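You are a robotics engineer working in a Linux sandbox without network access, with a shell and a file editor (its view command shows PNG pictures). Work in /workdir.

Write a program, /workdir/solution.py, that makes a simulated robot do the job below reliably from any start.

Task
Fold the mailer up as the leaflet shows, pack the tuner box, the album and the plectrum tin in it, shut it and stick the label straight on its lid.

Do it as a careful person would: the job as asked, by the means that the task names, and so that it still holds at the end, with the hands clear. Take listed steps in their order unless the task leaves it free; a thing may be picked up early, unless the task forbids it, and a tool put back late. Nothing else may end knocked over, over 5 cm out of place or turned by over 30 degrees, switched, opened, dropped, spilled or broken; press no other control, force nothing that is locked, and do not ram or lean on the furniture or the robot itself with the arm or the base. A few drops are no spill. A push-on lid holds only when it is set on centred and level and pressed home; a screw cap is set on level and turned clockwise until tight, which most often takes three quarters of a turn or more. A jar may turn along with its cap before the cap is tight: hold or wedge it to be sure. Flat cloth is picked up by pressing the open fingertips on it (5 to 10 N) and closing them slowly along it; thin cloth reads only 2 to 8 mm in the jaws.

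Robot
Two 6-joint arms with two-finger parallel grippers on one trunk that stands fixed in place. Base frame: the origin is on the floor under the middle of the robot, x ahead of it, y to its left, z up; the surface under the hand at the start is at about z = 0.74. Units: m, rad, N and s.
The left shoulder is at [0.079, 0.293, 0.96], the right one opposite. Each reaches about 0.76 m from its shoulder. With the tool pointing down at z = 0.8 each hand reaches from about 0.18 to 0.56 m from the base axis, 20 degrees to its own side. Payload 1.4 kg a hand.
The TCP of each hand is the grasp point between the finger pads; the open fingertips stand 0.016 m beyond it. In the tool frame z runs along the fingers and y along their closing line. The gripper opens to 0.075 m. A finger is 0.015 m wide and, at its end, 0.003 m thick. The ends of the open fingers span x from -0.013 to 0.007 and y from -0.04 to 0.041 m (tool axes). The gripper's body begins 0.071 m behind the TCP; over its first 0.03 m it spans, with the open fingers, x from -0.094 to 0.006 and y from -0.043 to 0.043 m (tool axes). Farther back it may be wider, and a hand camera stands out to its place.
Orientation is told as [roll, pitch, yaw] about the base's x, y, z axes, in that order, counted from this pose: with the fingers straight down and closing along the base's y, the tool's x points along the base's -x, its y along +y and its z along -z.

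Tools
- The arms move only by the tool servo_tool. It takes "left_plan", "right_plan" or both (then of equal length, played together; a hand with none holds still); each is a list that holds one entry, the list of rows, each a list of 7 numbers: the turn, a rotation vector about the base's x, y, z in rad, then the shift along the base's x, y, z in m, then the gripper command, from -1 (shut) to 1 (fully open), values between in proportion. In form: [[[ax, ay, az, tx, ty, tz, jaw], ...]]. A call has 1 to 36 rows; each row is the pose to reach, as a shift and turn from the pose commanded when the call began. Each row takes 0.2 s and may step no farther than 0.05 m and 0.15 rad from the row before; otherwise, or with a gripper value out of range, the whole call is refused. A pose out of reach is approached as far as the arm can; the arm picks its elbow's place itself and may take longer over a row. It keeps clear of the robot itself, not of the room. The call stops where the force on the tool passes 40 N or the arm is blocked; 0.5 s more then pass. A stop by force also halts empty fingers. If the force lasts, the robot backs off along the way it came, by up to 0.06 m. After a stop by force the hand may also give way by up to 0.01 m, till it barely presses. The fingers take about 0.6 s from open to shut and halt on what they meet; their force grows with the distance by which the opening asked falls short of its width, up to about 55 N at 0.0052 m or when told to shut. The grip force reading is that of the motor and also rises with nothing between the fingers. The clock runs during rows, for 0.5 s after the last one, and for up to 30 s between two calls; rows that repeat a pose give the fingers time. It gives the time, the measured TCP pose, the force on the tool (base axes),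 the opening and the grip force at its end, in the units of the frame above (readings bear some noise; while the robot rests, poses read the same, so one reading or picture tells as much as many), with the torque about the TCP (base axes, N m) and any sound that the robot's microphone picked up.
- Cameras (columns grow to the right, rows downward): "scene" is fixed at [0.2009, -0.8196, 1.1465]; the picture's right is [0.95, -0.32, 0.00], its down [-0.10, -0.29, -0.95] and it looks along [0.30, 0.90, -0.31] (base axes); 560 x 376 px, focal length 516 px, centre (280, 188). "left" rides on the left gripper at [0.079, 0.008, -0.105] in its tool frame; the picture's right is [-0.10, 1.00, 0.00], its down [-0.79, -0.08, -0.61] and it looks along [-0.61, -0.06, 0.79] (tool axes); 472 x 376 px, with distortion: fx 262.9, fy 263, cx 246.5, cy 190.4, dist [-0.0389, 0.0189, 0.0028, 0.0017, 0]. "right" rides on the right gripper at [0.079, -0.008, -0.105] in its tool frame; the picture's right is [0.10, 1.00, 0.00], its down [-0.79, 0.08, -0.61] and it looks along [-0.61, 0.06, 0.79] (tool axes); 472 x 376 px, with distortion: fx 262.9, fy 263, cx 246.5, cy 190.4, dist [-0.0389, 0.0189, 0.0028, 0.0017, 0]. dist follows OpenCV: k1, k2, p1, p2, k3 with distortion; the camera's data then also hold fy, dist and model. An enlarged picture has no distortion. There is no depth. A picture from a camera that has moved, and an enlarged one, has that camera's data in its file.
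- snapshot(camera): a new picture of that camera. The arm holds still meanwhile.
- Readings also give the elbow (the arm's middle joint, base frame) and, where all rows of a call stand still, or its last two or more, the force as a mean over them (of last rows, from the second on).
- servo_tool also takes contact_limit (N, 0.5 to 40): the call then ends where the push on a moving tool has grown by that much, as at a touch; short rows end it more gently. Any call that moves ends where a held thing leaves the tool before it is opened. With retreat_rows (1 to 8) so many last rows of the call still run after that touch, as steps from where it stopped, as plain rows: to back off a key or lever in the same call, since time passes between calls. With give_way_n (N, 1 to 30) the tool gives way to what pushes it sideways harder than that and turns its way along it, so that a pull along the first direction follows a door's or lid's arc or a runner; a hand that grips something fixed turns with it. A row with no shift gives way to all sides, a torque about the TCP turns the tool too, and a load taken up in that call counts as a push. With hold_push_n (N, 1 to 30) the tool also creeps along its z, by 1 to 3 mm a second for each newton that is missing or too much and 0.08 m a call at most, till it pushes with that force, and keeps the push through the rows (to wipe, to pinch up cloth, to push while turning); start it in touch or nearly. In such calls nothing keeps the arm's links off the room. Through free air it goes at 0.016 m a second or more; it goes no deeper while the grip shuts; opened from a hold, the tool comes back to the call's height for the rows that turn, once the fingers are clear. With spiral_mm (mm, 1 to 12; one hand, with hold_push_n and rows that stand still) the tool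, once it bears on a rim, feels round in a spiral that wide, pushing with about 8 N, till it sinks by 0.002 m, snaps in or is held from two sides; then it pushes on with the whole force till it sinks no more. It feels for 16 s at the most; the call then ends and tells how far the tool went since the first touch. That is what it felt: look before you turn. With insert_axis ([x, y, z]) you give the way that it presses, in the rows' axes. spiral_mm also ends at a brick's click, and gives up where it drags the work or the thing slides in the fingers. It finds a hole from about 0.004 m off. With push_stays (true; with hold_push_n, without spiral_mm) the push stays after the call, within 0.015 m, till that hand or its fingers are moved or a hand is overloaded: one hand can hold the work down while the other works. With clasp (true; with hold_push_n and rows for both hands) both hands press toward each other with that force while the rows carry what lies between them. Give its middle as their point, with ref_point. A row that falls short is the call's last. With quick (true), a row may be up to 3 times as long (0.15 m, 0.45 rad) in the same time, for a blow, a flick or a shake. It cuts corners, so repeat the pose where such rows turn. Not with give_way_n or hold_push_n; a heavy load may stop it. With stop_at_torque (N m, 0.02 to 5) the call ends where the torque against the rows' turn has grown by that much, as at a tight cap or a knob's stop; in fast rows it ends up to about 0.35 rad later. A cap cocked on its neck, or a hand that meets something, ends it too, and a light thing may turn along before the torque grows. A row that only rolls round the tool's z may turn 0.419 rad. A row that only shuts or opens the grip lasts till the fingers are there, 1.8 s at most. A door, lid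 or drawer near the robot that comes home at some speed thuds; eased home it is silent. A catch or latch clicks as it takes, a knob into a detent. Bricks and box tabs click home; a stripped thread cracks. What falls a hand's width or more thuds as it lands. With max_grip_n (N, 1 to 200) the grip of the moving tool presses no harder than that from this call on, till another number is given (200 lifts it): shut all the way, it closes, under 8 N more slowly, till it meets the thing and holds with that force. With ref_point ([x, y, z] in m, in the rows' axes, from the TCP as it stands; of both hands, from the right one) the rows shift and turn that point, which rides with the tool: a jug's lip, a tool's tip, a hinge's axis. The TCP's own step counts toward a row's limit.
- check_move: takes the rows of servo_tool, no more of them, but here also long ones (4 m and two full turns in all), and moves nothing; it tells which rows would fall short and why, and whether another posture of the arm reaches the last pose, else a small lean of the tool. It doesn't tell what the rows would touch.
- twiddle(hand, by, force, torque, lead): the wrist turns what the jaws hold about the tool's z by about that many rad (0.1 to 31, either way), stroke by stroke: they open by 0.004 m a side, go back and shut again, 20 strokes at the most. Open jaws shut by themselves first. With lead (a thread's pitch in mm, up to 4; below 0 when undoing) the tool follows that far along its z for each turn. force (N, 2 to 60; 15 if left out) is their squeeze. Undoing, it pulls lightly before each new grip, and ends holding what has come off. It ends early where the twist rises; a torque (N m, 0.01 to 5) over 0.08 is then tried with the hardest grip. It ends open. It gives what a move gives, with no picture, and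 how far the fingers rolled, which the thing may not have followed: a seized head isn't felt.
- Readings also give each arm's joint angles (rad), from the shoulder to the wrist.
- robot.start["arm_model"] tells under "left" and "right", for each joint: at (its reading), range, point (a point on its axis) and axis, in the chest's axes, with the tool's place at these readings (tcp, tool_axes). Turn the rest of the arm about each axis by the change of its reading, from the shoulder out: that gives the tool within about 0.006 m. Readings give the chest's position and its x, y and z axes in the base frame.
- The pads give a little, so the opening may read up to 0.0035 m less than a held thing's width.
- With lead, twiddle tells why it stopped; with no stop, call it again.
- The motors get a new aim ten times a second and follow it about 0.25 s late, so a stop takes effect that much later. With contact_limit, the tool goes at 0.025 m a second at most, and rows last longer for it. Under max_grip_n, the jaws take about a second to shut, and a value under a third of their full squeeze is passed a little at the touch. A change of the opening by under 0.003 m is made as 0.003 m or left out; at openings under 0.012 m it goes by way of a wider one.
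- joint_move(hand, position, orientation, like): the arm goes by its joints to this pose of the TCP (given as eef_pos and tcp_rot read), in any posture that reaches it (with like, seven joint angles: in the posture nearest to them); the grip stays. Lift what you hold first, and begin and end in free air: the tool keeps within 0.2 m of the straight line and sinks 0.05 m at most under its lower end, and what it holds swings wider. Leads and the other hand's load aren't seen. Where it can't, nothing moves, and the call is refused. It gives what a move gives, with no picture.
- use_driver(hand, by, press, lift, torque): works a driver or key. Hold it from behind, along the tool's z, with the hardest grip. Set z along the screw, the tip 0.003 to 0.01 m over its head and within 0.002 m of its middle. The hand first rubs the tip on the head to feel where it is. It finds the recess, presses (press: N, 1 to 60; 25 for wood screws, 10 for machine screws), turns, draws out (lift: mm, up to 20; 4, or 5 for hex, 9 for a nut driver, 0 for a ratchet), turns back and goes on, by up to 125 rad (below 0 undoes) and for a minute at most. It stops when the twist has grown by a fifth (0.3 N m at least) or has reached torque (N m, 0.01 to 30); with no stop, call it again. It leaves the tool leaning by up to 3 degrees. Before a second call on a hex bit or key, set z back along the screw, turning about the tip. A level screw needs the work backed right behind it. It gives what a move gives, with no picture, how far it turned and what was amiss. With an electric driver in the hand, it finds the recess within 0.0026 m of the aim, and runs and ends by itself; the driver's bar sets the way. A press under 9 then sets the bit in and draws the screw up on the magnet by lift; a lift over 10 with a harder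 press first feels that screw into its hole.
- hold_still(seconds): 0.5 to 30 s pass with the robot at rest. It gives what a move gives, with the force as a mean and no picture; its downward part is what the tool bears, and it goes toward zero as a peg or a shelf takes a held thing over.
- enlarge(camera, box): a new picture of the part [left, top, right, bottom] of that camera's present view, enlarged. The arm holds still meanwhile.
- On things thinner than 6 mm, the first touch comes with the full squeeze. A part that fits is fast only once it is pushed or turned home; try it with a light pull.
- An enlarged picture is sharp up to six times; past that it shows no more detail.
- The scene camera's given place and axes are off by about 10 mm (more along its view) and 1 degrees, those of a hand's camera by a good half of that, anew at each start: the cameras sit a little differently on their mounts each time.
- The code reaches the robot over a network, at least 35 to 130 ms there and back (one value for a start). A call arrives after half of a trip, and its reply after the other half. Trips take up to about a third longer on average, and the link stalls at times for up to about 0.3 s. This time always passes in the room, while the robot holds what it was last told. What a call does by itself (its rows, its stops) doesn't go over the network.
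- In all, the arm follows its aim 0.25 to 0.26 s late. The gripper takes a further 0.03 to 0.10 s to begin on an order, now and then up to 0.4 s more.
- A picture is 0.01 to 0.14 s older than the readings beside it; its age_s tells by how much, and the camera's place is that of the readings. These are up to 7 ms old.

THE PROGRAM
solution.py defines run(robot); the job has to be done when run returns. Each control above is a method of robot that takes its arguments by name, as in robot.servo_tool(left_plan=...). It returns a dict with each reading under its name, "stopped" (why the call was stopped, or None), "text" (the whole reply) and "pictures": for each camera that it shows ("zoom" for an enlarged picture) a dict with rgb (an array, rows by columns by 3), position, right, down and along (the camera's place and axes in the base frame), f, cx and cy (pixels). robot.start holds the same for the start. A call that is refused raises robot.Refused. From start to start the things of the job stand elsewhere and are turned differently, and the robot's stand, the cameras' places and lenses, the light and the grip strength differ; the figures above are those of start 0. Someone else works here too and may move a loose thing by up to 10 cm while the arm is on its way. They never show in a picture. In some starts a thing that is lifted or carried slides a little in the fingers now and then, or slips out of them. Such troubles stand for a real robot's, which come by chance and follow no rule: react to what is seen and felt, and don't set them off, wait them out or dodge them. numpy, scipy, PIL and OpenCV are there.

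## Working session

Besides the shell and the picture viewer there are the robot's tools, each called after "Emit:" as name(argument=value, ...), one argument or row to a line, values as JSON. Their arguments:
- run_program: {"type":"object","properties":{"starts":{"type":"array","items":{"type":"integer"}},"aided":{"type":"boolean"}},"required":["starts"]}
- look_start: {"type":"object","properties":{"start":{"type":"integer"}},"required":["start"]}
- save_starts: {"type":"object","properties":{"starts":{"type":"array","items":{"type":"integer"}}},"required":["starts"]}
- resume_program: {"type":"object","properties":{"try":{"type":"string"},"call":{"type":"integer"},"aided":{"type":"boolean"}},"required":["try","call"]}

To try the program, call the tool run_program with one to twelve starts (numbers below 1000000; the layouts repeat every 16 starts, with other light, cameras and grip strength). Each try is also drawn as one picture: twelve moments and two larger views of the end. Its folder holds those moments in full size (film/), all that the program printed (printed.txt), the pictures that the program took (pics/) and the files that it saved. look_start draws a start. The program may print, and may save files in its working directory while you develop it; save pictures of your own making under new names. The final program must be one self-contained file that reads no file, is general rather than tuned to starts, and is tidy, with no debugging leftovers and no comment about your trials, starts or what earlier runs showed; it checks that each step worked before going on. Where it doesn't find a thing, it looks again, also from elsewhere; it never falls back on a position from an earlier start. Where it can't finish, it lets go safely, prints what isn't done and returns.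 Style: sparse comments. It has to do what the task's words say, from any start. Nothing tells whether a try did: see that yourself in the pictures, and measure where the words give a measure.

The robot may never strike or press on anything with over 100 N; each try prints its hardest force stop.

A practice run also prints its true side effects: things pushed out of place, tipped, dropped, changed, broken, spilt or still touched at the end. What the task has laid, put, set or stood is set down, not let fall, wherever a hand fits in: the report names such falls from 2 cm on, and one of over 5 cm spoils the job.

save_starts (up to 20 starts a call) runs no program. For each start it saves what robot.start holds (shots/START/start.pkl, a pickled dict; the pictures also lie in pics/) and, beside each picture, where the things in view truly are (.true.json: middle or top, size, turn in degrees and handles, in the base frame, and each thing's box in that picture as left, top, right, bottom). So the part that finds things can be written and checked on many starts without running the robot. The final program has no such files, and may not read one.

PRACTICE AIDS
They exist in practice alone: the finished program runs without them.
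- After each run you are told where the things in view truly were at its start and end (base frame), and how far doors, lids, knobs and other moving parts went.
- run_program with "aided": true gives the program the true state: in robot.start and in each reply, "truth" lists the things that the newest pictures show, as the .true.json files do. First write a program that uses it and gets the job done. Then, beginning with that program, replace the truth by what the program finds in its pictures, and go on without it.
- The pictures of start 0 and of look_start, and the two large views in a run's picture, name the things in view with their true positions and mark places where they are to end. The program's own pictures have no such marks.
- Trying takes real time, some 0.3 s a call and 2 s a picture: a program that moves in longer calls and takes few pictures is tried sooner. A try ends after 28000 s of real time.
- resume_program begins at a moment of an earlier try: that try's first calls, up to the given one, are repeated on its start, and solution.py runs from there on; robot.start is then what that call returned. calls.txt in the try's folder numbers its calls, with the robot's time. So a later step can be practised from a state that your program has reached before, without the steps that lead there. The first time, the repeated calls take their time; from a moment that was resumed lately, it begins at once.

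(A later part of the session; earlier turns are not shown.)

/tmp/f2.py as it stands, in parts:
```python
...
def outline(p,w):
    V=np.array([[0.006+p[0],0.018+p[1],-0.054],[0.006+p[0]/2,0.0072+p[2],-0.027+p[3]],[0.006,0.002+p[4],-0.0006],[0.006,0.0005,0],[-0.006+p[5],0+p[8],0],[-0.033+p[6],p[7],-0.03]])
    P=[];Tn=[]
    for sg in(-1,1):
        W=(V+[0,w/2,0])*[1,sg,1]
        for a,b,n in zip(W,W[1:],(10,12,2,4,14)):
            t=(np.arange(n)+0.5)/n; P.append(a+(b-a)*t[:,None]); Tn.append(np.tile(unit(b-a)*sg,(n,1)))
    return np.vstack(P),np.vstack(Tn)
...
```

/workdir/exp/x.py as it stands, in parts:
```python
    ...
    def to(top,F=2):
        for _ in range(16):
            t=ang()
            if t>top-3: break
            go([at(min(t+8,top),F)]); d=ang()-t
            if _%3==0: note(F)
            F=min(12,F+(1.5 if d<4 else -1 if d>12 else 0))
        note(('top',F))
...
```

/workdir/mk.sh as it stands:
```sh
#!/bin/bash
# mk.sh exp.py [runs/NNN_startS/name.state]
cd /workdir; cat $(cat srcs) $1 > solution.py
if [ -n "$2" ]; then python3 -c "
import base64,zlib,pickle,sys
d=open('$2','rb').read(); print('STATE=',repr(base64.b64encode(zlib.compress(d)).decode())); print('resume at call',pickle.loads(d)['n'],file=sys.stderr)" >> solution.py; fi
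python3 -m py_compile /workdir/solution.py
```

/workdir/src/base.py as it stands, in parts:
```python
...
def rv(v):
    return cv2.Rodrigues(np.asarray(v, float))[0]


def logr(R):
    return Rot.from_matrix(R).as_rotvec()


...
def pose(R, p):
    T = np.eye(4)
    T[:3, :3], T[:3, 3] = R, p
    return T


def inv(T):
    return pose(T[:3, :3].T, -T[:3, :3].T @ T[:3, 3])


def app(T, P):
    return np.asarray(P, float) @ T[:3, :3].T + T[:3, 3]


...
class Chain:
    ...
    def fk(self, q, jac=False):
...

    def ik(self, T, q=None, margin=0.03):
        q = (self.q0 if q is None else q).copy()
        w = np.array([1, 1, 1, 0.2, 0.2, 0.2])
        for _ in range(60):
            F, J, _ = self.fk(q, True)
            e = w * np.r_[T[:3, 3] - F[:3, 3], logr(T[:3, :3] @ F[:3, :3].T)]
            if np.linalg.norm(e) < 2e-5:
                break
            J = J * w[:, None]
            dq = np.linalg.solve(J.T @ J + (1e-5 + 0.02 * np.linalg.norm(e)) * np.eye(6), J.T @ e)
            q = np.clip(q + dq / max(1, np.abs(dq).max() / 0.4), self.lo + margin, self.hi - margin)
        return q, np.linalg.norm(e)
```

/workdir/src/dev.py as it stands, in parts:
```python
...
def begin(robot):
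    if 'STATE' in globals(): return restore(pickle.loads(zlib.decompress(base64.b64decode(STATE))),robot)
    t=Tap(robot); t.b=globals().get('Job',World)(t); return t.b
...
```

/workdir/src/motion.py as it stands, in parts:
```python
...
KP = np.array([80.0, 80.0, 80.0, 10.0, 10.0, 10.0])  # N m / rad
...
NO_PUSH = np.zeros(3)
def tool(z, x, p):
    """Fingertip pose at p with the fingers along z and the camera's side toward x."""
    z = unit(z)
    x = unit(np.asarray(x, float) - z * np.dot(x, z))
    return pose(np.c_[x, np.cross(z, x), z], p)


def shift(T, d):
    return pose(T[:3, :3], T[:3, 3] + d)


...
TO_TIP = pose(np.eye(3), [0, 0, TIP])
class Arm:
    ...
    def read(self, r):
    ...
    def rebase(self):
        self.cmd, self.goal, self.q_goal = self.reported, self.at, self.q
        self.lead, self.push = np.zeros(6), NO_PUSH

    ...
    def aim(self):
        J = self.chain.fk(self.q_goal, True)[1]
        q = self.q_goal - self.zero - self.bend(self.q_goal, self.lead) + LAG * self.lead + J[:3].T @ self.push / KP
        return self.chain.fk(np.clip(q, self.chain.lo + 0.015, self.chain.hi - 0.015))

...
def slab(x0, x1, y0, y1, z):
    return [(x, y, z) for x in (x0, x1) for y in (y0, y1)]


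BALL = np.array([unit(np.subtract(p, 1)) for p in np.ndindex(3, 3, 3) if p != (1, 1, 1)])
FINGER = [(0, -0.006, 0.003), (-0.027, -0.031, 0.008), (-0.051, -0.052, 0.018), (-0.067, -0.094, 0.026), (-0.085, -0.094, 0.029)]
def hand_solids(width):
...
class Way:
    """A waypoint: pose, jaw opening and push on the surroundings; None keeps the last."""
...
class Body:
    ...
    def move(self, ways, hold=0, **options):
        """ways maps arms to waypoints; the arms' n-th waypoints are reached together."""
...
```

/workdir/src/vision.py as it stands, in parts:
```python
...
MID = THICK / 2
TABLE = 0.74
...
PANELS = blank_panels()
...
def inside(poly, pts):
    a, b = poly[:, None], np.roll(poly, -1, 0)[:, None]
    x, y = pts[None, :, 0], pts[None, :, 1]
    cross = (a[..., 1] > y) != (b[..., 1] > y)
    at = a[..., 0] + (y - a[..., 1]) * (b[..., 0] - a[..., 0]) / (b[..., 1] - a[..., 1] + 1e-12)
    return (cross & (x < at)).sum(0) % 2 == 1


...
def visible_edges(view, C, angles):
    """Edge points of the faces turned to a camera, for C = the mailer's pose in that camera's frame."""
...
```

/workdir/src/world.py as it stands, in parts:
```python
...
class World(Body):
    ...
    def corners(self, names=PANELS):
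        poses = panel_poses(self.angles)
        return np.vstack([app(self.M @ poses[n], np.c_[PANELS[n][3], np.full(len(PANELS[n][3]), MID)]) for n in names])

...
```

View /workdir/runs/021_start4/film.png

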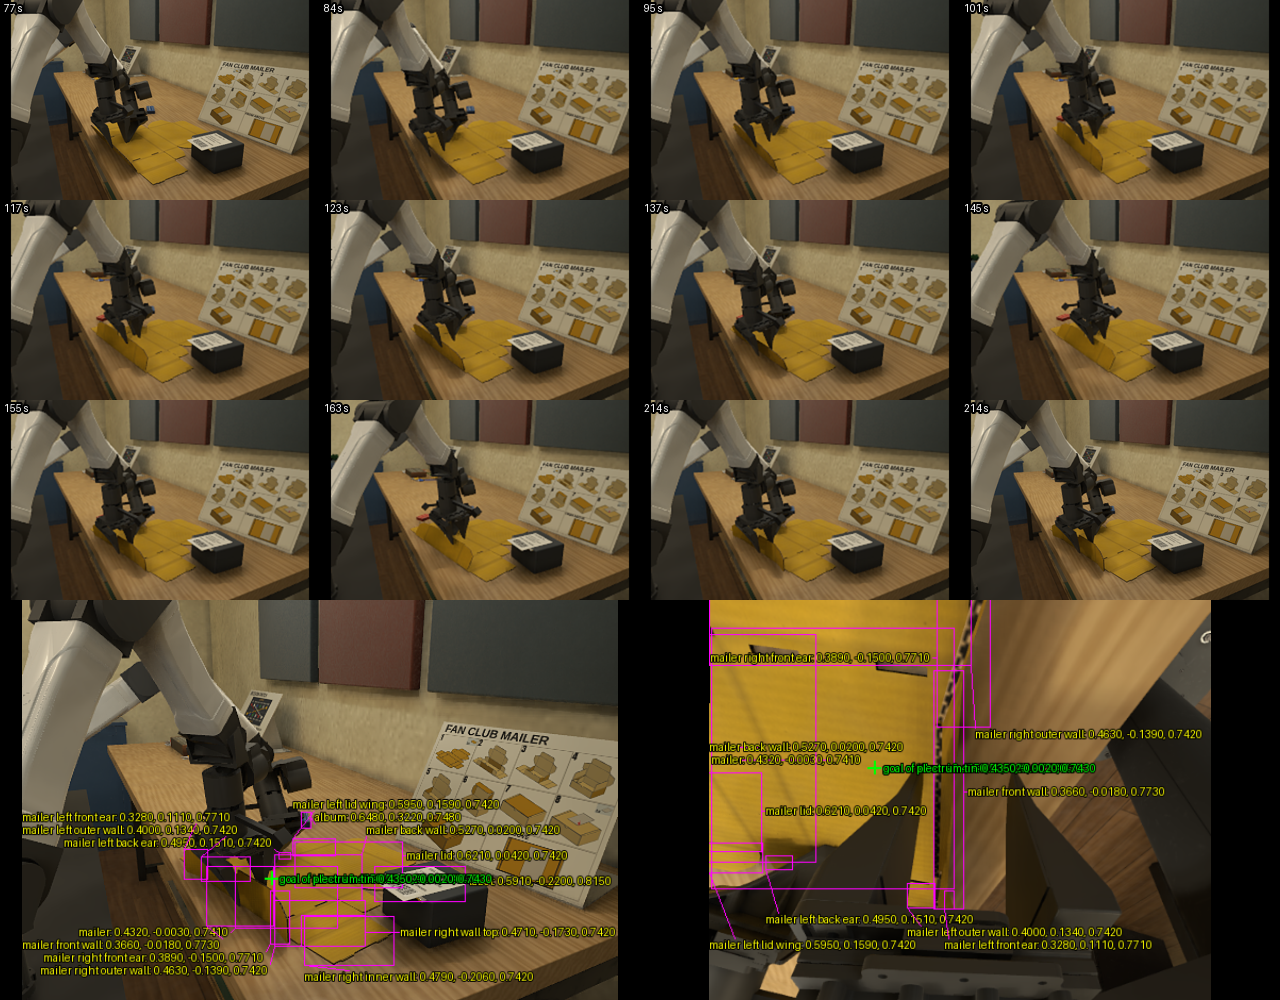

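```bash
cd /workdir && cat > src/plan.py <<'EOF'


def surface(solid, step):
    """Points on the edges and faces of a piece given by two four-cornered ends."""
    a, b = solid[:4], solid[4:]
    spans = (a[0] - a[2], b[0] - b[2]), (a[0] - a[1], b[0] - b[1]), a - b
    i, j, k = np.meshgrid(*[np.linspace(0, 1, int(np.linalg.norm(s, axis=1).max() / step) + 2) for s in spans])
    on = (i % 1 == 0) | (j % 1 == 0) | (k % 1 == 0)
    i, j, k = i[on, None], j[on, None], k[on, None]
    ends = [(1 - i) * ((1 - j) * e[0] + j * e[1]) + i * ((1 - j) * e[2] + j * e[3]) for e in (a, b)]
    return (1 - k) * ends[0] + k * ends[1]


def panel_points(outline, step=0.011):
    rim = [a + (b - a) * t for a, b in zip(outline, np.roll(outline, -1, 0))
           for t in np.linspace(0, 1, int(np.linalg.norm(b - a) / 0.007) + 1, endpoint=False)]
    grid = np.stack(np.meshgrid(*map(np.arange, outline.min(0) + step / 2, outline.max(0), (step, step))), -1).reshape(-1, 2)
    P = np.vstack([rim, grid[inside(outline, grid)]])
    return np.c_[P, np.full(len(P), MID)]


PANEL_POINTS = {n: panel_points(p[3]) for n, p in PANELS.items()}
STAND_POINTS = surface(np.array(slab(0.11, 0.15, -0.42, 0.42, 0.835) + slab(0.11, 0.15, -0.42, 0.42, 0.895)), 0.02)
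WRIST = np.array([-0.044, 0, -0.182])
NOTHING = np.zeros((0, 3))


def box_distance(P, low, high):
    d = np.maximum(np.subtract(low, P), P - high)
    return np.linalg.norm(np.maximum(d, 0), axis=-1) + np.minimum(d.max(-1), 0)


def rod_distance(P, a, b):
    a, d = a[:, None], (b - a)[:, None]
    t = np.clip(np.sum((P - a) * d, -1) / np.sum(d * d, -1), 0, 1)
    return np.linalg.norm(P - a - t[..., None] * d, axis=-1)


def arm_distance(R, t, joints, width, points):
    """Distances of points from the hand and forearm, for a batch of postures."""
    P = (points - t[:, None]) @ R
    x, y, z = P[..., 0], np.abs(P[..., 1]) - width / 2, P[..., 2]
    cuts = np.array(FINGER[::-1]).T
    sides = np.stack([x - 0.006, 0.72 * (np.interp(z, cuts[0], cuts[1]) - x), -y, y - np.interp(z, cuts[0], cuts[2]), z, -0.085 - z], -1)
    finger = np.linalg.norm(np.maximum(sides, 0), axis=-1) + np.minimum(sides.max(-1), 0)
    half = max(0.046, width / 2 + 0.03)
    wrist = t + R @ WRIST
    return np.min([
        finger, box_distance(P, (-0.098, -half, -0.11), (0.006, half, -0.085)),
        box_distance(P, (-0.02, -0.02, -0.15), (0.11, 0.02, -0.115)),
        rod_distance(points, t + R @ [-0.05, 0, -0.125], wrist) - 0.038,
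        rod_distance(points, wrist, joints[:, 3]) - 0.048, rod_distance(points, joints[:, 3], joints[:, 2]) - 0.045], 0)


def arm_points(arm, q, width):
    R, t, joints, _ = arm.chain.batch(q[None])
    T, wrist = pose(R[0], t[0]), t[0] + R[0] @ WRIST
    rods = [(app(T, [-0.05, 0, -0.125]), wrist, 0.038), (wrist, joints[0, 3], 0.048), (joints[0, 3], joints[0, 2], 0.045)]
    return np.vstack([app(T, surface(s, 0.028)) for s in hand_solids(width)]
                     + [a + (b - a) * k + r * BALL for a, b, r in rods for k in (0, 0.33, 0.67, 1)])


class Aim:
    """What one waypoint asks: the hand's point `on` at `at`, leanings (tool axis, direction, weight) and room."""

    def __init__(self, at, on=(0, 0, 0), leans=(), opening=0.0, push=NO_PUSH, things=NOTHING, other=NOTHING, firm=1.0, room=0.014):
        self.at, self.on, self.leans, self.opening = np.array(at, float), np.array(on, float), leans, opening
        self.push, self.things, self.firm, self.room = np.array(push, float), things, firm, room
        self.robot = np.vstack([STAND_POINTS, other])
        self.corners = np.vstack(hand_solids(opening))


def motor_angles(arm, Q, push):
    R, t, joints, axes = arm.chain.batch(Q)
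    return Q - arm.zero + np.cross(axes, t[:, None] - joints) @ push / KP


def aim_errors(arm, aim, q):
    """Weighted shortfalls of one waypoint at q and at small steps from it."""
    Q = q + np.vstack([np.zeros(6), 1e-4 * np.eye(6)])
    R, t, joints, _ = arm.chain.batch(Q)
    motor = motor_angles(arm, Q, aim.push)
    out = [(t + R @ aim.on - aim.at) * aim.firm / 0.001]
    out += [(R @ a - b) * w if np.ndim(b) else ((R @ a)[:, 2:] - b) * w for a, b, w in aim.leans]
    out.append(np.maximum(np.maximum(arm.chain.lo - motor, motor - arm.chain.hi) + 0.09, 0) * 60)
    out.append(np.maximum(Q[:, 2:3] - 2.65, 0) * 15)
    lowest = TABLE + np.minimum(-0.25 * aim.corners[:, 2] - 0.006, 0.014)
    out.append(np.maximum(lowest - (aim.corners @ R[:, 2].T).T - t[:, 2:], 0) / 0.003)
    room = np.clip(0.35 * np.linalg.norm(aim.things - t[0], axis=1) - 0.009 - 0.15 * aim.opening, -0.008, aim.room)
    for state, points, room, scale in (((R, t, joints), aim.things, room, 0.004),
                                       (arm.chain.batch(motor)[:3], aim.robot, np.full(len(aim.robot), 0.03), 0.003)):
        short = room - arm_distance(*[s[:1] for s in state], aim.opening, points)[0]
        worst = np.argsort(-short)[:min(np.sum(short > 0), 40)]
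        weight = 1 / (scale * (1 + 0.25 * np.arange(len(worst))))
        out.append((room[worst] - arm_distance(*state, aim.opening, points[worst])) * weight)
    out = np.hstack(out)
    return out[0], (out[1:] - out[0]).T / 1e-4


def solve(arm, aims, Q, smooth=2.0, rounds=25):
    """Joint angles that best meet a row of aims, and what they still cost."""
    n = len(aims)
    S = np.kron(np.diff(np.eye(n), axis=0), np.eye(6)) * smooth
    S = S.T @ S

    def weigh(Q):
        parts = [aim_errors(arm, a, q) for a, q in zip(aims, Q)]
        return sum(e @ e for e, _ in parts) + Q.ravel() @ S @ Q.ravel(), parts
    (cost, parts), damp = weigh(Q), 100.0
    for _ in range(rounds):
        H, g = S + damp * np.eye(6 * n), S @ Q.ravel()
        for k, (e, J) in enumerate(parts):
            H[6 * k:6 * k + 6, 6 * k:6 * k + 6] += J.T @ J
            g[6 * k:6 * k + 6] += J.T @ e
        step = np.linalg.solve(H, -g).reshape(n, 6)
        new = Q + step / np.maximum(1, np.abs(step).max(1, keepdims=True) / 0.3)
        for _ in range(2):
            new = pull_in(arm, aims, new, [(e + J @ d)[:3] for (e, J), d in zip(parts, new - Q)])
        trial = weigh(new)
        if trial[0] < cost:
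            done = cost - trial[0] < 0.004 * cost + 0.01 and damp < 50
            Q, (cost, parts), damp = new, trial, max(damp / 4, 0.5)
            if done:
                break
        elif damp > 2e4:
            break
        else:
            damp *= 6
    return Q, [e @ e for e, _ in parts], cost


def pull_in(arm, aims, Q, errors):
    """Takes the curvature out of a step, so that each point lies where the linear step meant it to."""
    R, t, joints, axes = arm.chain.batch(Q)
    p = t + np.einsum("kij,kj->ki", R, [a.on for a in aims])
    want = np.array([a.at + e * 0.001 / a.firm for a, e in zip(aims, errors)])
    J = np.cross(axes, p[:, None] - joints)
    return Q + (J @ np.linalg.solve(J.transpose(0, 2, 1) @ J + 1e-4 * np.eye(3), (want - p)[..., None]))[..., 0]


class Plan:
    """The cheapest of several ways (lists of aims) to do one thing."""

    def __init__(self, arm, choices, seeds=((0, -1.3), (0, 0), (0, 1.3)), smooth=2.0):
        self.arm, starts = arm, []
        for k, aims in enumerate(choices):
            bare = [Aim(a.at, a.on, a.leans, a.opening, a.push, firm=a.firm) for a in aims]
            d = aims[0].at - arm.chain.point[0]
            for swing, roll in seeds:
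                Q = [np.array([np.arctan2(d[1], d[0]), 0.4, 1.5, 1.0, np.pi / 2 + swing, roll])]
                for a in bare:
                    Q.append(solve(arm, [a], Q[-1][None], rounds=12)[0][0])
                Q = np.array(Q[1:])
                if all(j != k or np.abs(Q - P).max() > 0.25 for _, j, P in starts):
                    Q, _, cost = solve(arm, aims, Q, smooth, 6)
                    starts.append((cost, k, Q))
        ends = [(solve(arm, choices[k], Q, smooth), k) for _, k, Q in sorted(starts, key=lambda s: s[0])[:3]]
        (self.Q, self.costs, self.cost), self.choice = min(ends, key=lambda e: e[0][2])
        self.aims = choices[self.choice]
        self.poses = [arm.chain.fk(q) for q in self.Q]

    def swept(self, which=slice(None)):
        """The points that this arm's motors are told to pass."""
        return np.vstack([arm_points(self.arm, motor_angles(self.arm, q[None], a.push)[0], a.opening)
                          for q, a in zip(self.Q[which], self.aims[which])])
EOF
python3 - <<'EOF'
s=open('/workdir/src/base.py').read()
s=s.replace('''    def ik(self, T''','''    def batch(self, Q):
        """Turns, tip places, joint points and joint axes for many postures."""
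        R, t, points, axes = np.eye(3)[None], np.zeros((len(Q), 3)), [], []
        for a, p, d in zip(self.axis, self.point, (Q - self.q0).T[..., None, None]):
            K = np.array([[0, -a[2], a[1]], [a[2], 0, -a[0]], [-a[1], a[0], 0]])
            points.append(R @ p + t)
            R = R @ (np.eye(3) + np.sin(d) * K + (1 - np.cos(d)) * (K @ K))
            axes.append(R @ a)
            t = points[-1] - R @ p
        return R @ self.T0[:3, :3], R @ self.T0[:3, 3] + t, np.stack(points, 1), np.stack(axes, 1)

    def ik(self, T''')
open('/workdir/src/base.py','w').write(s)
EOF
echo "src/base.py src/motion.py src/vision.py src/plan.py src/world.py src/dev.py" > srcs
cat > lib.py <<'EOF'
import pickle,glob,os,sys,json,time
for _n in open('/workdir/srcs').read().split(): exec(open('/workdir/'+_n).read())
np.set_printoptions(suppress=True,linewidth=200,precision=2)
def log(*a): print(*a)
def draw(view,C,angles,sc=1):
    im=cv2.resize(view.rgb[:,:,::-1],None,fx=sc,fy=sc,interpolation=cv2.INTER_CUBIC)
    n,at,px,nm=visible_edges(view,C,angles)
    for p in px: cv2.circle(im,tuple(np.round((p+0.5)*sc-0.5).astype(int).tolist()),1,(255,0,0),-1)
    return im
def mont(ims,cols,out='/workdir/pics/m.png'):
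    H=max(i.shape[0] for i in ims);W=max(i.shape[1] for i in ims)
    M=np.zeros((H*((len(ims)+cols-1)//cols),W*cols,3),np.uint8)
    for k,i in enumerate(ims): M[k//cols*H:k//cols*H+i.shape[0],k%cols*W:k%cols*W+i.shape[1]]=i
    cv2.imwrite(out,M)
EOF
cat > exp/e15.py <<'EOF'
def run(robot):
    b=begin(robot); L,a=b.left,b.right; rng=np.random.default_rng(1); out=[]
    a.zero*=0; L.zero*=0
    for arm in(L,a): arm.read(b.reply); arm.rebase()
    b.move({L:Way(tool([0,-0.3,-1],[-1,0.3,0],[0.38,0.05,0.80]),0),a:Way(tool(-Z,-Y,[0.33,-0.3,0.85]),0.04)})
    P=arm_points(L,L.q_motor,0)
    C=a.cmd@inv(TO_TIP)
    while len(out)<160:
        stand=len(out)%2
        p=[rng.uniform(0.15,0.33),rng.uniform(-0.35,-0.1),rng.uniform(0.745,0.83)] if stand else [rng.uniform(0.25,0.5),rng.uniform(-0.15,0.05),rng.uniform(0.75,0.86)]
        T=tool([rng.uniform(-.3,.7),rng.uniform(-.2,.9),-1],rv(Z*rng.uniform(1.9,5.8))@X,p)
        q,e=a.chain.ik(T,a.q,0.08)
        if e>1e-4: continue
        st=a.chain.batch(q[None])[:3]; ds=arm_distance(*st,0.04,STAND_POINTS)[0]; do=arm_distance(*st,0.04,P)[0]
        d1,d2=(ds.min(),do.min()) if stand else (do.min(),ds.min())
        if not(-0.01<d1<0.05 and d2>0.06): continue
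        V=shift(T,[0.1,0,0] if stand else [0,-0.12,0])
        rows=[[*map(float,logr(W[:3,:3]@C[:3,:3].T)),*map(float,(W@inv(TO_TIP)-C)[:3,3]),0.07] for W in(V,T)]
        r=b.robot.check_move(right_plan=[rows]); near=(STAND_POINTS[ds.argmin()] if stand else P[do.argmin()])
        out.append((stand,d1,app(inv(T),near),app(inv(L.reported),near),r['text'],q,L.q_motor))
    pickle.dump(out,open('probe.pkl','wb'))
EOF
./mk.sh exp/e15.py runs/014_start4/survey.state
```

```text
resume at call 31
```

Emit:
resume_program(
  try="014_start4",
  call=31,
)

```text
start 4: the program ran to its end; ended at 63 s after 161 calls; force stops 0; side effects: none; picture: runs/022_start4/film.png
truly, at the start (base frame, m): mailer middle [0.417, 0.002, 0.741], turned -85.0 degrees; tuner box middle [0.536, 0.285, 0.749], turned -3.0 degrees; mailer inside top [0.421, 0.002, 0.743], turned -85.0 degrees; album middle [0.648, 0.322, 0.748], turned 68.0 degrees; plectrum tin middle [0.404, 0.314, 0.748], turned 26.0 degrees; label middle [0.591, -0.22, 0.815], turned -90.0 degrees; mailer right front ear middle [0.332, -0.141, 0.741], turned to -0.0 degrees (shut 90.0, open 0.0); mailer front wall middle [0.32, -0.007, 0.741], turned to 0.0 degrees (shut 90.0, open 0.0); mailer right outer wall middle [0.429, -0.138, 0.741], turned to 0.0 degrees (shut 90.0, open 0.0); mailer right wall top middle [0.432, -0.173, 0.741], turned to 0.0 degrees (shut 90.0, open 0.0); mailer right inner wall middle [0.434, -0.207, 0.741], turned to 0.0 degrees (shut 90.0, open 0.0); mailer left front ear middle [0.309, 0.128, 0.741], turned to -0.0 degrees (shut 90.0, open 0.0); mailer right back ear middle [0.525, -0.125, 0.741], turned to 0.0 degrees (shut 90.0, open 0.0); mailer back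 wall middle [0.515, 0.01, 0.741], turned to -0.0 degrees (shut 90.0, open 0.0); mailer left outer wall middle [0.405, 0.141, 0.741], turned to 0.0 degrees (shut 90.0, open 0.0); mailer left wall top middle [0.403, 0.176, 0.741], turned to 0.0 degrees (shut 90.0, open 0.0)
truly, at the end (base frame, m): mailer middle [0.417, 0.002, 0.741], turned -85.0 degrees; tuner box middle [0.536, 0.285, 0.749], turned -3.0 degrees; mailer inside top [0.421, 0.002, 0.743], turned -85.0 degrees; album middle [0.648, 0.322, 0.748], turned 68.0 degrees; plectrum tin middle [0.404, 0.314, 0.748], turned 26.0 degrees; label middle [0.591, -0.22, 0.815], turned -90.0 degrees; mailer left outer wall middle [0.405, 0.141, 0.741], turned to 0.0 degrees (shut 90.0, open 0.0); mailer front wall middle [0.32, -0.007, 0.741], turned to 0.0 degrees (shut 90.0, open 0.0); mailer left front ear middle [0.309, 0.128, 0.741], turned to -0.0 degrees (shut 90.0, open 0.0); mailer left wall top middle [0.403, 0.176, 0.741], turned to 0.0 degrees (shut 90.0, open 0.0); mailer back wall middle [0.515, 0.01, 0.741], turned to -0.0 degrees (shut 90.0, open 0.0); mailer left back ear middle [0.502, 0.144, 0.741], turned to 0.0 degrees (shut 90.0, open 0.0); mailer left inner wall middle [0.4, 0.21, 0.741], turned to 0.0 degrees (shut 90.0, open 0.0); mailer right inner wall middle [0.434, -0.207, 0.741], turned to 0.0 degrees (shut 90.0, open 0.0); mailer right front ear middle [0.332, -0.141, 0.741], turned to -0.0 degrees (shut 90.0, open 0.0); mailer right wall top middle [0.432, -0.173, 0.741], turned to 0.0 degrees (shut 90.0, open 0.0)
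truly, parts that move: mailer right front ear turns from 90 (shut) to 0 (open) degrees: -0 at the start, -0 to -0 on the way, -0 at the end; mailer front wall turns from 90 (shut) to 0 (open) degrees: 0 at the start, 0 to 0 on the way, 0 at the end; mailer right outer wall turns from 90 (shut) to 0 (open) degrees: 0 at the start, 0 to 0 on the way, 0 at the end; mailer right wall top turns from 90 (shut) to 0 (open) degrees: 0 at the start, 0 to 0 on the way, 0 at the end; mailer right inner wall turns from 90 (shut) to 0 (open) degrees: 0 at the start, 0 to 0 on the way, 0 at the end; mailer left front ear turns from 90 (shut) to 0 (open) degrees: -0 at the start, -0 to -0 on the way, -0 at the end; mailer right back ear turns from 90 (shut) to 0 (open) degrees: 0 at the start, 0 to 0 on the way, 0 at the end; mailer back wall turns from 90 (shut) to 0 (open) degrees: -0 at the start, -0 to -0 on the way, -0 at the end
```

```bash
cd /workdir && cat > t.py <<'EOF'
exec(open('lib.py').read())
import re
o=pickle.load(open(sorted(glob.glob('runs/*/probe.pkl'))[-1],'rb'))
print(set(re.sub(r'[\d.]+','N',x[4])[:230] for x in o))
for st in (1,0):
    for x in sorted([x for x in o if x[0]==st],key=lambda x:x[1]):
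        m=re.findall(r'row 2: ([^;]*); short by ([\d.]+) m and ([\d.]+)',x[4])
        if m and x[1]>0.005 or not m and x[1]<0.018: print(st,round(x[1]*1000),(x[2]*1000).round(),'' if st else (x[3]*1000).round(),[(a[-12:],b,c) for a,b,c in m])
EOF
python3 t.py
```

```text
{'right hand would fall short: row N, N (row N: joint N at its end (N is at the shoulder); short by N m and N rad; another posture of the arm reaches the last pose)', "right hand would fall short: row N (row N: the arm would meet the robot's body; short by N m and N rad; no clear posture reaches the last pose from here; it does with the tool turned by [N, N, -N] rad about the base axes)", "right hand would fall short: row N (row N: the arm would meet the robot's body; short by N m and N rad; no clear posture reaches the last pose from here; it does with the tool turned by [-N, N, N] rad about the base axes)", 'right hand would fall short: row N (row N: joint N at its end (N is at the shoulder); short by N m and N rad; another posture of the arm reaches the last pose)', 'right hand would fall short: row N (row N: the arm would meet the other arm; short by N m and N rad; no clear posture reaches the last pose from here; it does with the tool turned by [N, -N, N] rad about the base axes)', 'every row is in reach', 'right hand would fall short: row N (row N: the arm would meet the other arm; short by N m and N rad; no clear posture reaches the last pose from here; it does with the tool turned by [N, -N, -N] rad about the base axes)', "right hand would fall short: row N (row N: the arm would meet the robot's body; short by N m and N rad; no clear posture reaches the last pose from here; it does with the tool turned by [-N, N, -N] rad about the base axes)", "right hand would fall short: row N (row N: the arm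 would meet the robot's body; short by N m and N rad; no clear posture reaches the last pose from here)", 'right hand would fall short: row N (row N: the arm would meet the other arm; short by N m and N rad; no clear posture reaches the last pose from here; it does with the tool turned by [N, N, N] rad about the base axes)'}
1 -9 [  93.   -7. -124.]  []
1 -8 [  89.   -4. -123.]  []
1 -4 [  76.   16. -124.]  []
1 -3 [ 107.   -7. -125.]  []
1 -1 [  76.  -19. -118.]  []
1 0 [ 103.  -20. -115.]  []
1 0 [  0.  49. -83.]  []
1 3 [ 112.    6. -113.]  []
1 3 [ 113.   16. -149.]  []
1 3 [-85.  53. -90.]  []
1 5 [ 108.   -5. -110.]  []
1 5 [ -3.  55. -84.]  [("robot's body", '0.013', '0.0')]
1 5 [  85.  -18. -110.]  []
1 5 [ 114.  -23. -138.]  []
1 6 [ 111.   24. -112.]  []
1 6 [ -99.   56. -107.]  [("robot's body", '0.004', '0.0')]
1 7 [-96.  51. -66.]  []
1 7 [ 117.   16. -151.]  []
1 7 [ 117.    9. -113.]  []
1 8 [  95.  -15. -107.]  [("robot's body", '0.008', '0.0')]
1 8 [  26.  -28. -113.]  [("robot's body", '0.005', '0.0')]
1 9 [ 117.  -25. -145.]  []
1 10 [12. 31. -3.]  [("robot's body", '0.014', '0.0')]
1 11 [ -97.   61. -110.]  []
1 12 [ 119.  -27. -120.]  []
1 13 [  72.  -13. -102.]  []
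1 13 [ 13.  62. -96.]  []
1 15 [  54.  -24. -101.]  [("robot's body", '0.011', '0.0')]
1 15 [ 123.  -27. -153.]  []
1 15 [-76.  46. -53.]  []
1 16 [112.  22. -99.]  []
1 17 [-56.  67. -82.]  []
0 -10 [-62.  37. -69.] [-73. -22. -59.] []
0 -10 [-81. -37. -71.] [-72. -46. -85.] []
0 -9 [-74. -29. -68.] [ -14.  -30. -150.] []
0 -9 [ 101.   11. -139.] [ -98.  -46. -110.] []
0 -8 [-62. -36. -93.] [-94. -26. -67.] []
0 -8 [-22. -28. -45.] [  6.  -6. -13.] []
0 -7 [ -91.   -4. -101.] [-98. -23. -85.] []
0 -7 [-91. -43. -97.] [-19. -26. -67.] []
0 -6 [-45. -40. -73.] [ -98.  -46. -110.] []
0 -5 [  1.  40. -77.] [-46. -46. -85.] []
0 -3 [-87.  27. -66.] [ -72.  -46. -110.] []
0 -2 [-13. -22. -12.] [-6. -3.  0.] []
0 -2 [-24.  34. -45.] [-20. -46. -85.] []
0 -1 [-71. -45. -70.] [  6. -46. -85.] []
0 -1 [  64.   19. -118.] [-72. -46. -85.] []
0 -1 [  94.   19. -131.] [-72. -46. -85.] []
0 0 [-94.  30. -85.] [-72. -46. -85.] []
0 0 [-64. -42. -60.] [  6. -18. -51.] []
0 1 [-95.  37. -71.] [ -98.  -46. -110.] []
0 1 [-38.  47. -70.] [-98. -46. -85.] []
0 1 [  7.  19. -80.] [ -98.  -46. -110.] []
0 2 [-27. -29. -25.] [ 6. -3.  0.] []
0 3 [ -7.  43. -56.] [-98. -46. -85.] []
0 3 [  98.   20. -112.] [  6. -46. -85.] []
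0 3 [ -82.   48. -113.] [-98. -46. -85.] []
0 4 [ -41.   41. -143.] [-98. -46. -85.] []
0 5 [ 10.  39. -46.] [-98. -46. -85.] []
0 5 [-103.   44.  -91.] [-46. -46. -85.] []
0 6 [ 12.  30. -43.] [-94. -13. -67.] []
0 6 [-71. -43. -55.] [ -20.  -46. -110.] []
0 7 [ 12.  30. -26.] [-41. -13. -39.] []
0 9 [-4. 26.  8.] [ 0. -3.  0.] []
0 11 [-12.  58. -70.] [-98. -46. -85.] []
0 11 [ 118.   27. -113.] [ -46.  -46. -110.] []
0 13 [ 119.   -4. -106.] [ -86.  -20. -172.] []
0 15 [-115.   29.  -78.] [  6. -46. -85.] []
0 17 [-67. -64. -73.] [   6.  -46. -110.] []
0 18 [-90.  62. -63.] [-98. -46. -85.] []
```

```bash
cd /workdir && ls -la . src exp runs | head -120 && wc -l src/*.py
```

```text
.:
total 124
drwxr-xr-x  9 agent agent  4096 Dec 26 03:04 .
drwxr-xr-x 22 root  root   4096 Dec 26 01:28 ..
drwxr-xr-x  2 agent agent  4096 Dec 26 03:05 __pycache__
drwxr-xr-x  2 agent agent  4096 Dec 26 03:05 exp
-rwxr-xr-x  1 agent agent   369 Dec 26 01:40 last.sh
-rw-r--r--  1 agent agent   770 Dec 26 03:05 lib.py
-rwxr-xr-x  1 agent agent   383 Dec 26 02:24 mk.sh
-rw-r--r--  1 agent agent   591 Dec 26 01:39 mont.py
drwxr-xr-x  2 agent agent  4096 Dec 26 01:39 pics
drwxr-xr-x 25 agent agent  4096 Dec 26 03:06 runs
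drwxr-xr-x 18 agent agent  4096 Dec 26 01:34 shots
-rw-r--r--  1 agent agent 49724 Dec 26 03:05 solution.py
drwxr-xr-x  2 agent agent  4096 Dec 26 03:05 src
-rw-r--r--  1 agent agent    76 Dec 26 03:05 srcs
drwxr-xr-x  3 agent agent  4096 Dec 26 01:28 start0
-rw-r--r--  1 agent agent   490 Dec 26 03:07 t.py
-rw-r--r--  1 agent agent  1361 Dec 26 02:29 top.py
-rw-r--r--  1 agent agent   531 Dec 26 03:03 top2.py

exp:
total 76
drwxr-xr-x 2 agent agent 4096 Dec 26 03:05 .
drwxr-xr-x 9 agent agent 4096 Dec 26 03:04 ..
-rw-r--r-- 1 agent agent 1169 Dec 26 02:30 common.py
-rw-r--r-- 1 agent agent  801 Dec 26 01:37 e1.py
-rw-r--r-- 1 agent agent 2388 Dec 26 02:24 e10.py
-rw-r--r-- 1 agent agent 1343 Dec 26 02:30 e11.py
-rw-r--r-- 1 agent agent  995 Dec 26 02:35 e12.py
-rw-r--r-- 1 agent agent 1524 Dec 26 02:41 e13.py
-rw-r--r-- 1 agent agent 1609 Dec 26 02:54 e14.py
-rw-r--r-- 1 agent agent 1358 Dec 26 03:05 e15.py
-rw-r--r-- 1 agent agent  907 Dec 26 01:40 e2.py
-rw-r--r-- 1 agent agent  858 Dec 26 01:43 e3.py
-rw-r--r-- 1 agent agent  958 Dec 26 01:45 e4.py
-rw-r--r-- 1 agent agent 1939 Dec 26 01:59 e5.py
-rw-r--r-- 1 agent agent  678 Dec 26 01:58 e6.py
-rw-r--r-- 1 agent agent  767 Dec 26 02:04 e7.py
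-rw-r--r-- 1 agent agent 2035 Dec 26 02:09 e8.py
-rw-r--r-- 1 agent agent  746 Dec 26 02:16 e9.py
-rw-r--r-- 1 agent agent 2778 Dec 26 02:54 x.py

runs:
total 100
drwxr-xr-x 25 agent agent 4096 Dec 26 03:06 .
drwxr-xr-x  9 agent agent 4096 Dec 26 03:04 ..
drwxr-xr-x  4 agent agent 4096 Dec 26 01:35 002_start0
drwxr-xr-x  4 agent agent 4096 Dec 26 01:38 003_start0
drwxr-xr-x  4 agent agent 4096 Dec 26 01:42 004_start0
drwxr-xr-x  4 agent agent 4096 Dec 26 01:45 005_start0
drwxr-xr-x  4 agent agent 4096 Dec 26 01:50 006_start0
drwxr-xr-x  4 agent agent 4096 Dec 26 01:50 006_start3
drwxr-xr-x  4 agent agent 4096 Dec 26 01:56 007_start0
drwxr-xr-x  4 agent agent 4096 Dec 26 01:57 008_start0
drwxr-xr-x  4 agent agent 4096 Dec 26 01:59 009_start0
drwxr-xr-x  4 agent agent 4096 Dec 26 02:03 010_start0
drwxr-xr-x  4 agent agent 4096 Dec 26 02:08 011_start0
drwxr-xr-x  4 agent agent 4096 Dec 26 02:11 012_start4
drwxr-xr-x  4 agent agent 4096 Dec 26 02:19 013_start13
drwxr-xr-x  4 agent agent 4096 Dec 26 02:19 013_start4
drwxr-xr-x  4 agent agent 4096 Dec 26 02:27 014_start4
drwxr-xr-x  4 agent agent 4096 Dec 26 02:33 015_start4
drwxr-xr-x  4 agent agent 4096 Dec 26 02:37 016_start4
drwxr-xr-x  4 agent agent 4096 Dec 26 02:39 017_start4
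drwxr-xr-x  4 agent agent 4096 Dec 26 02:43 018_start4
drwxr-xr-x  4 agent agent 4096 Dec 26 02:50 019_start4
drwxr-xr-x  4 agent agent 4096 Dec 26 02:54 020_start4
drwxr-xr-x  4 agent agent 4096 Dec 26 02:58 021_start4
drwxr-xr-x  4 agent agent 4096 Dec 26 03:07 022_start4

src:
total 64
drwxr-xr-x 2 agent agent  4096 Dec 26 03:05 .
drwxr-xr-x 9 agent agent  4096 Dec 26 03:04 ..
-rw-r--r-- 1 agent agent  3014 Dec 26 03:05 base.py
-rw-r--r-- 1 agent agent  3749 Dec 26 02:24 dev.py
-rw-r--r-- 1 agent agent  8708 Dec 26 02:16 motion.py
-rw-r--r-- 1 agent agent  8332 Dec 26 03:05 plan.py
-rw-r--r-- 1 agent agent 12640 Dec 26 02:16 vision.py
-rw-r--r-- 1 agent agent  6801 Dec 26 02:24 world.py
   89 src/base.py
   64 src/dev.py
  198 src/motion.py
  165 src/plan.py
  267 src/vision.py
  152 src/world.py
  935 total
```

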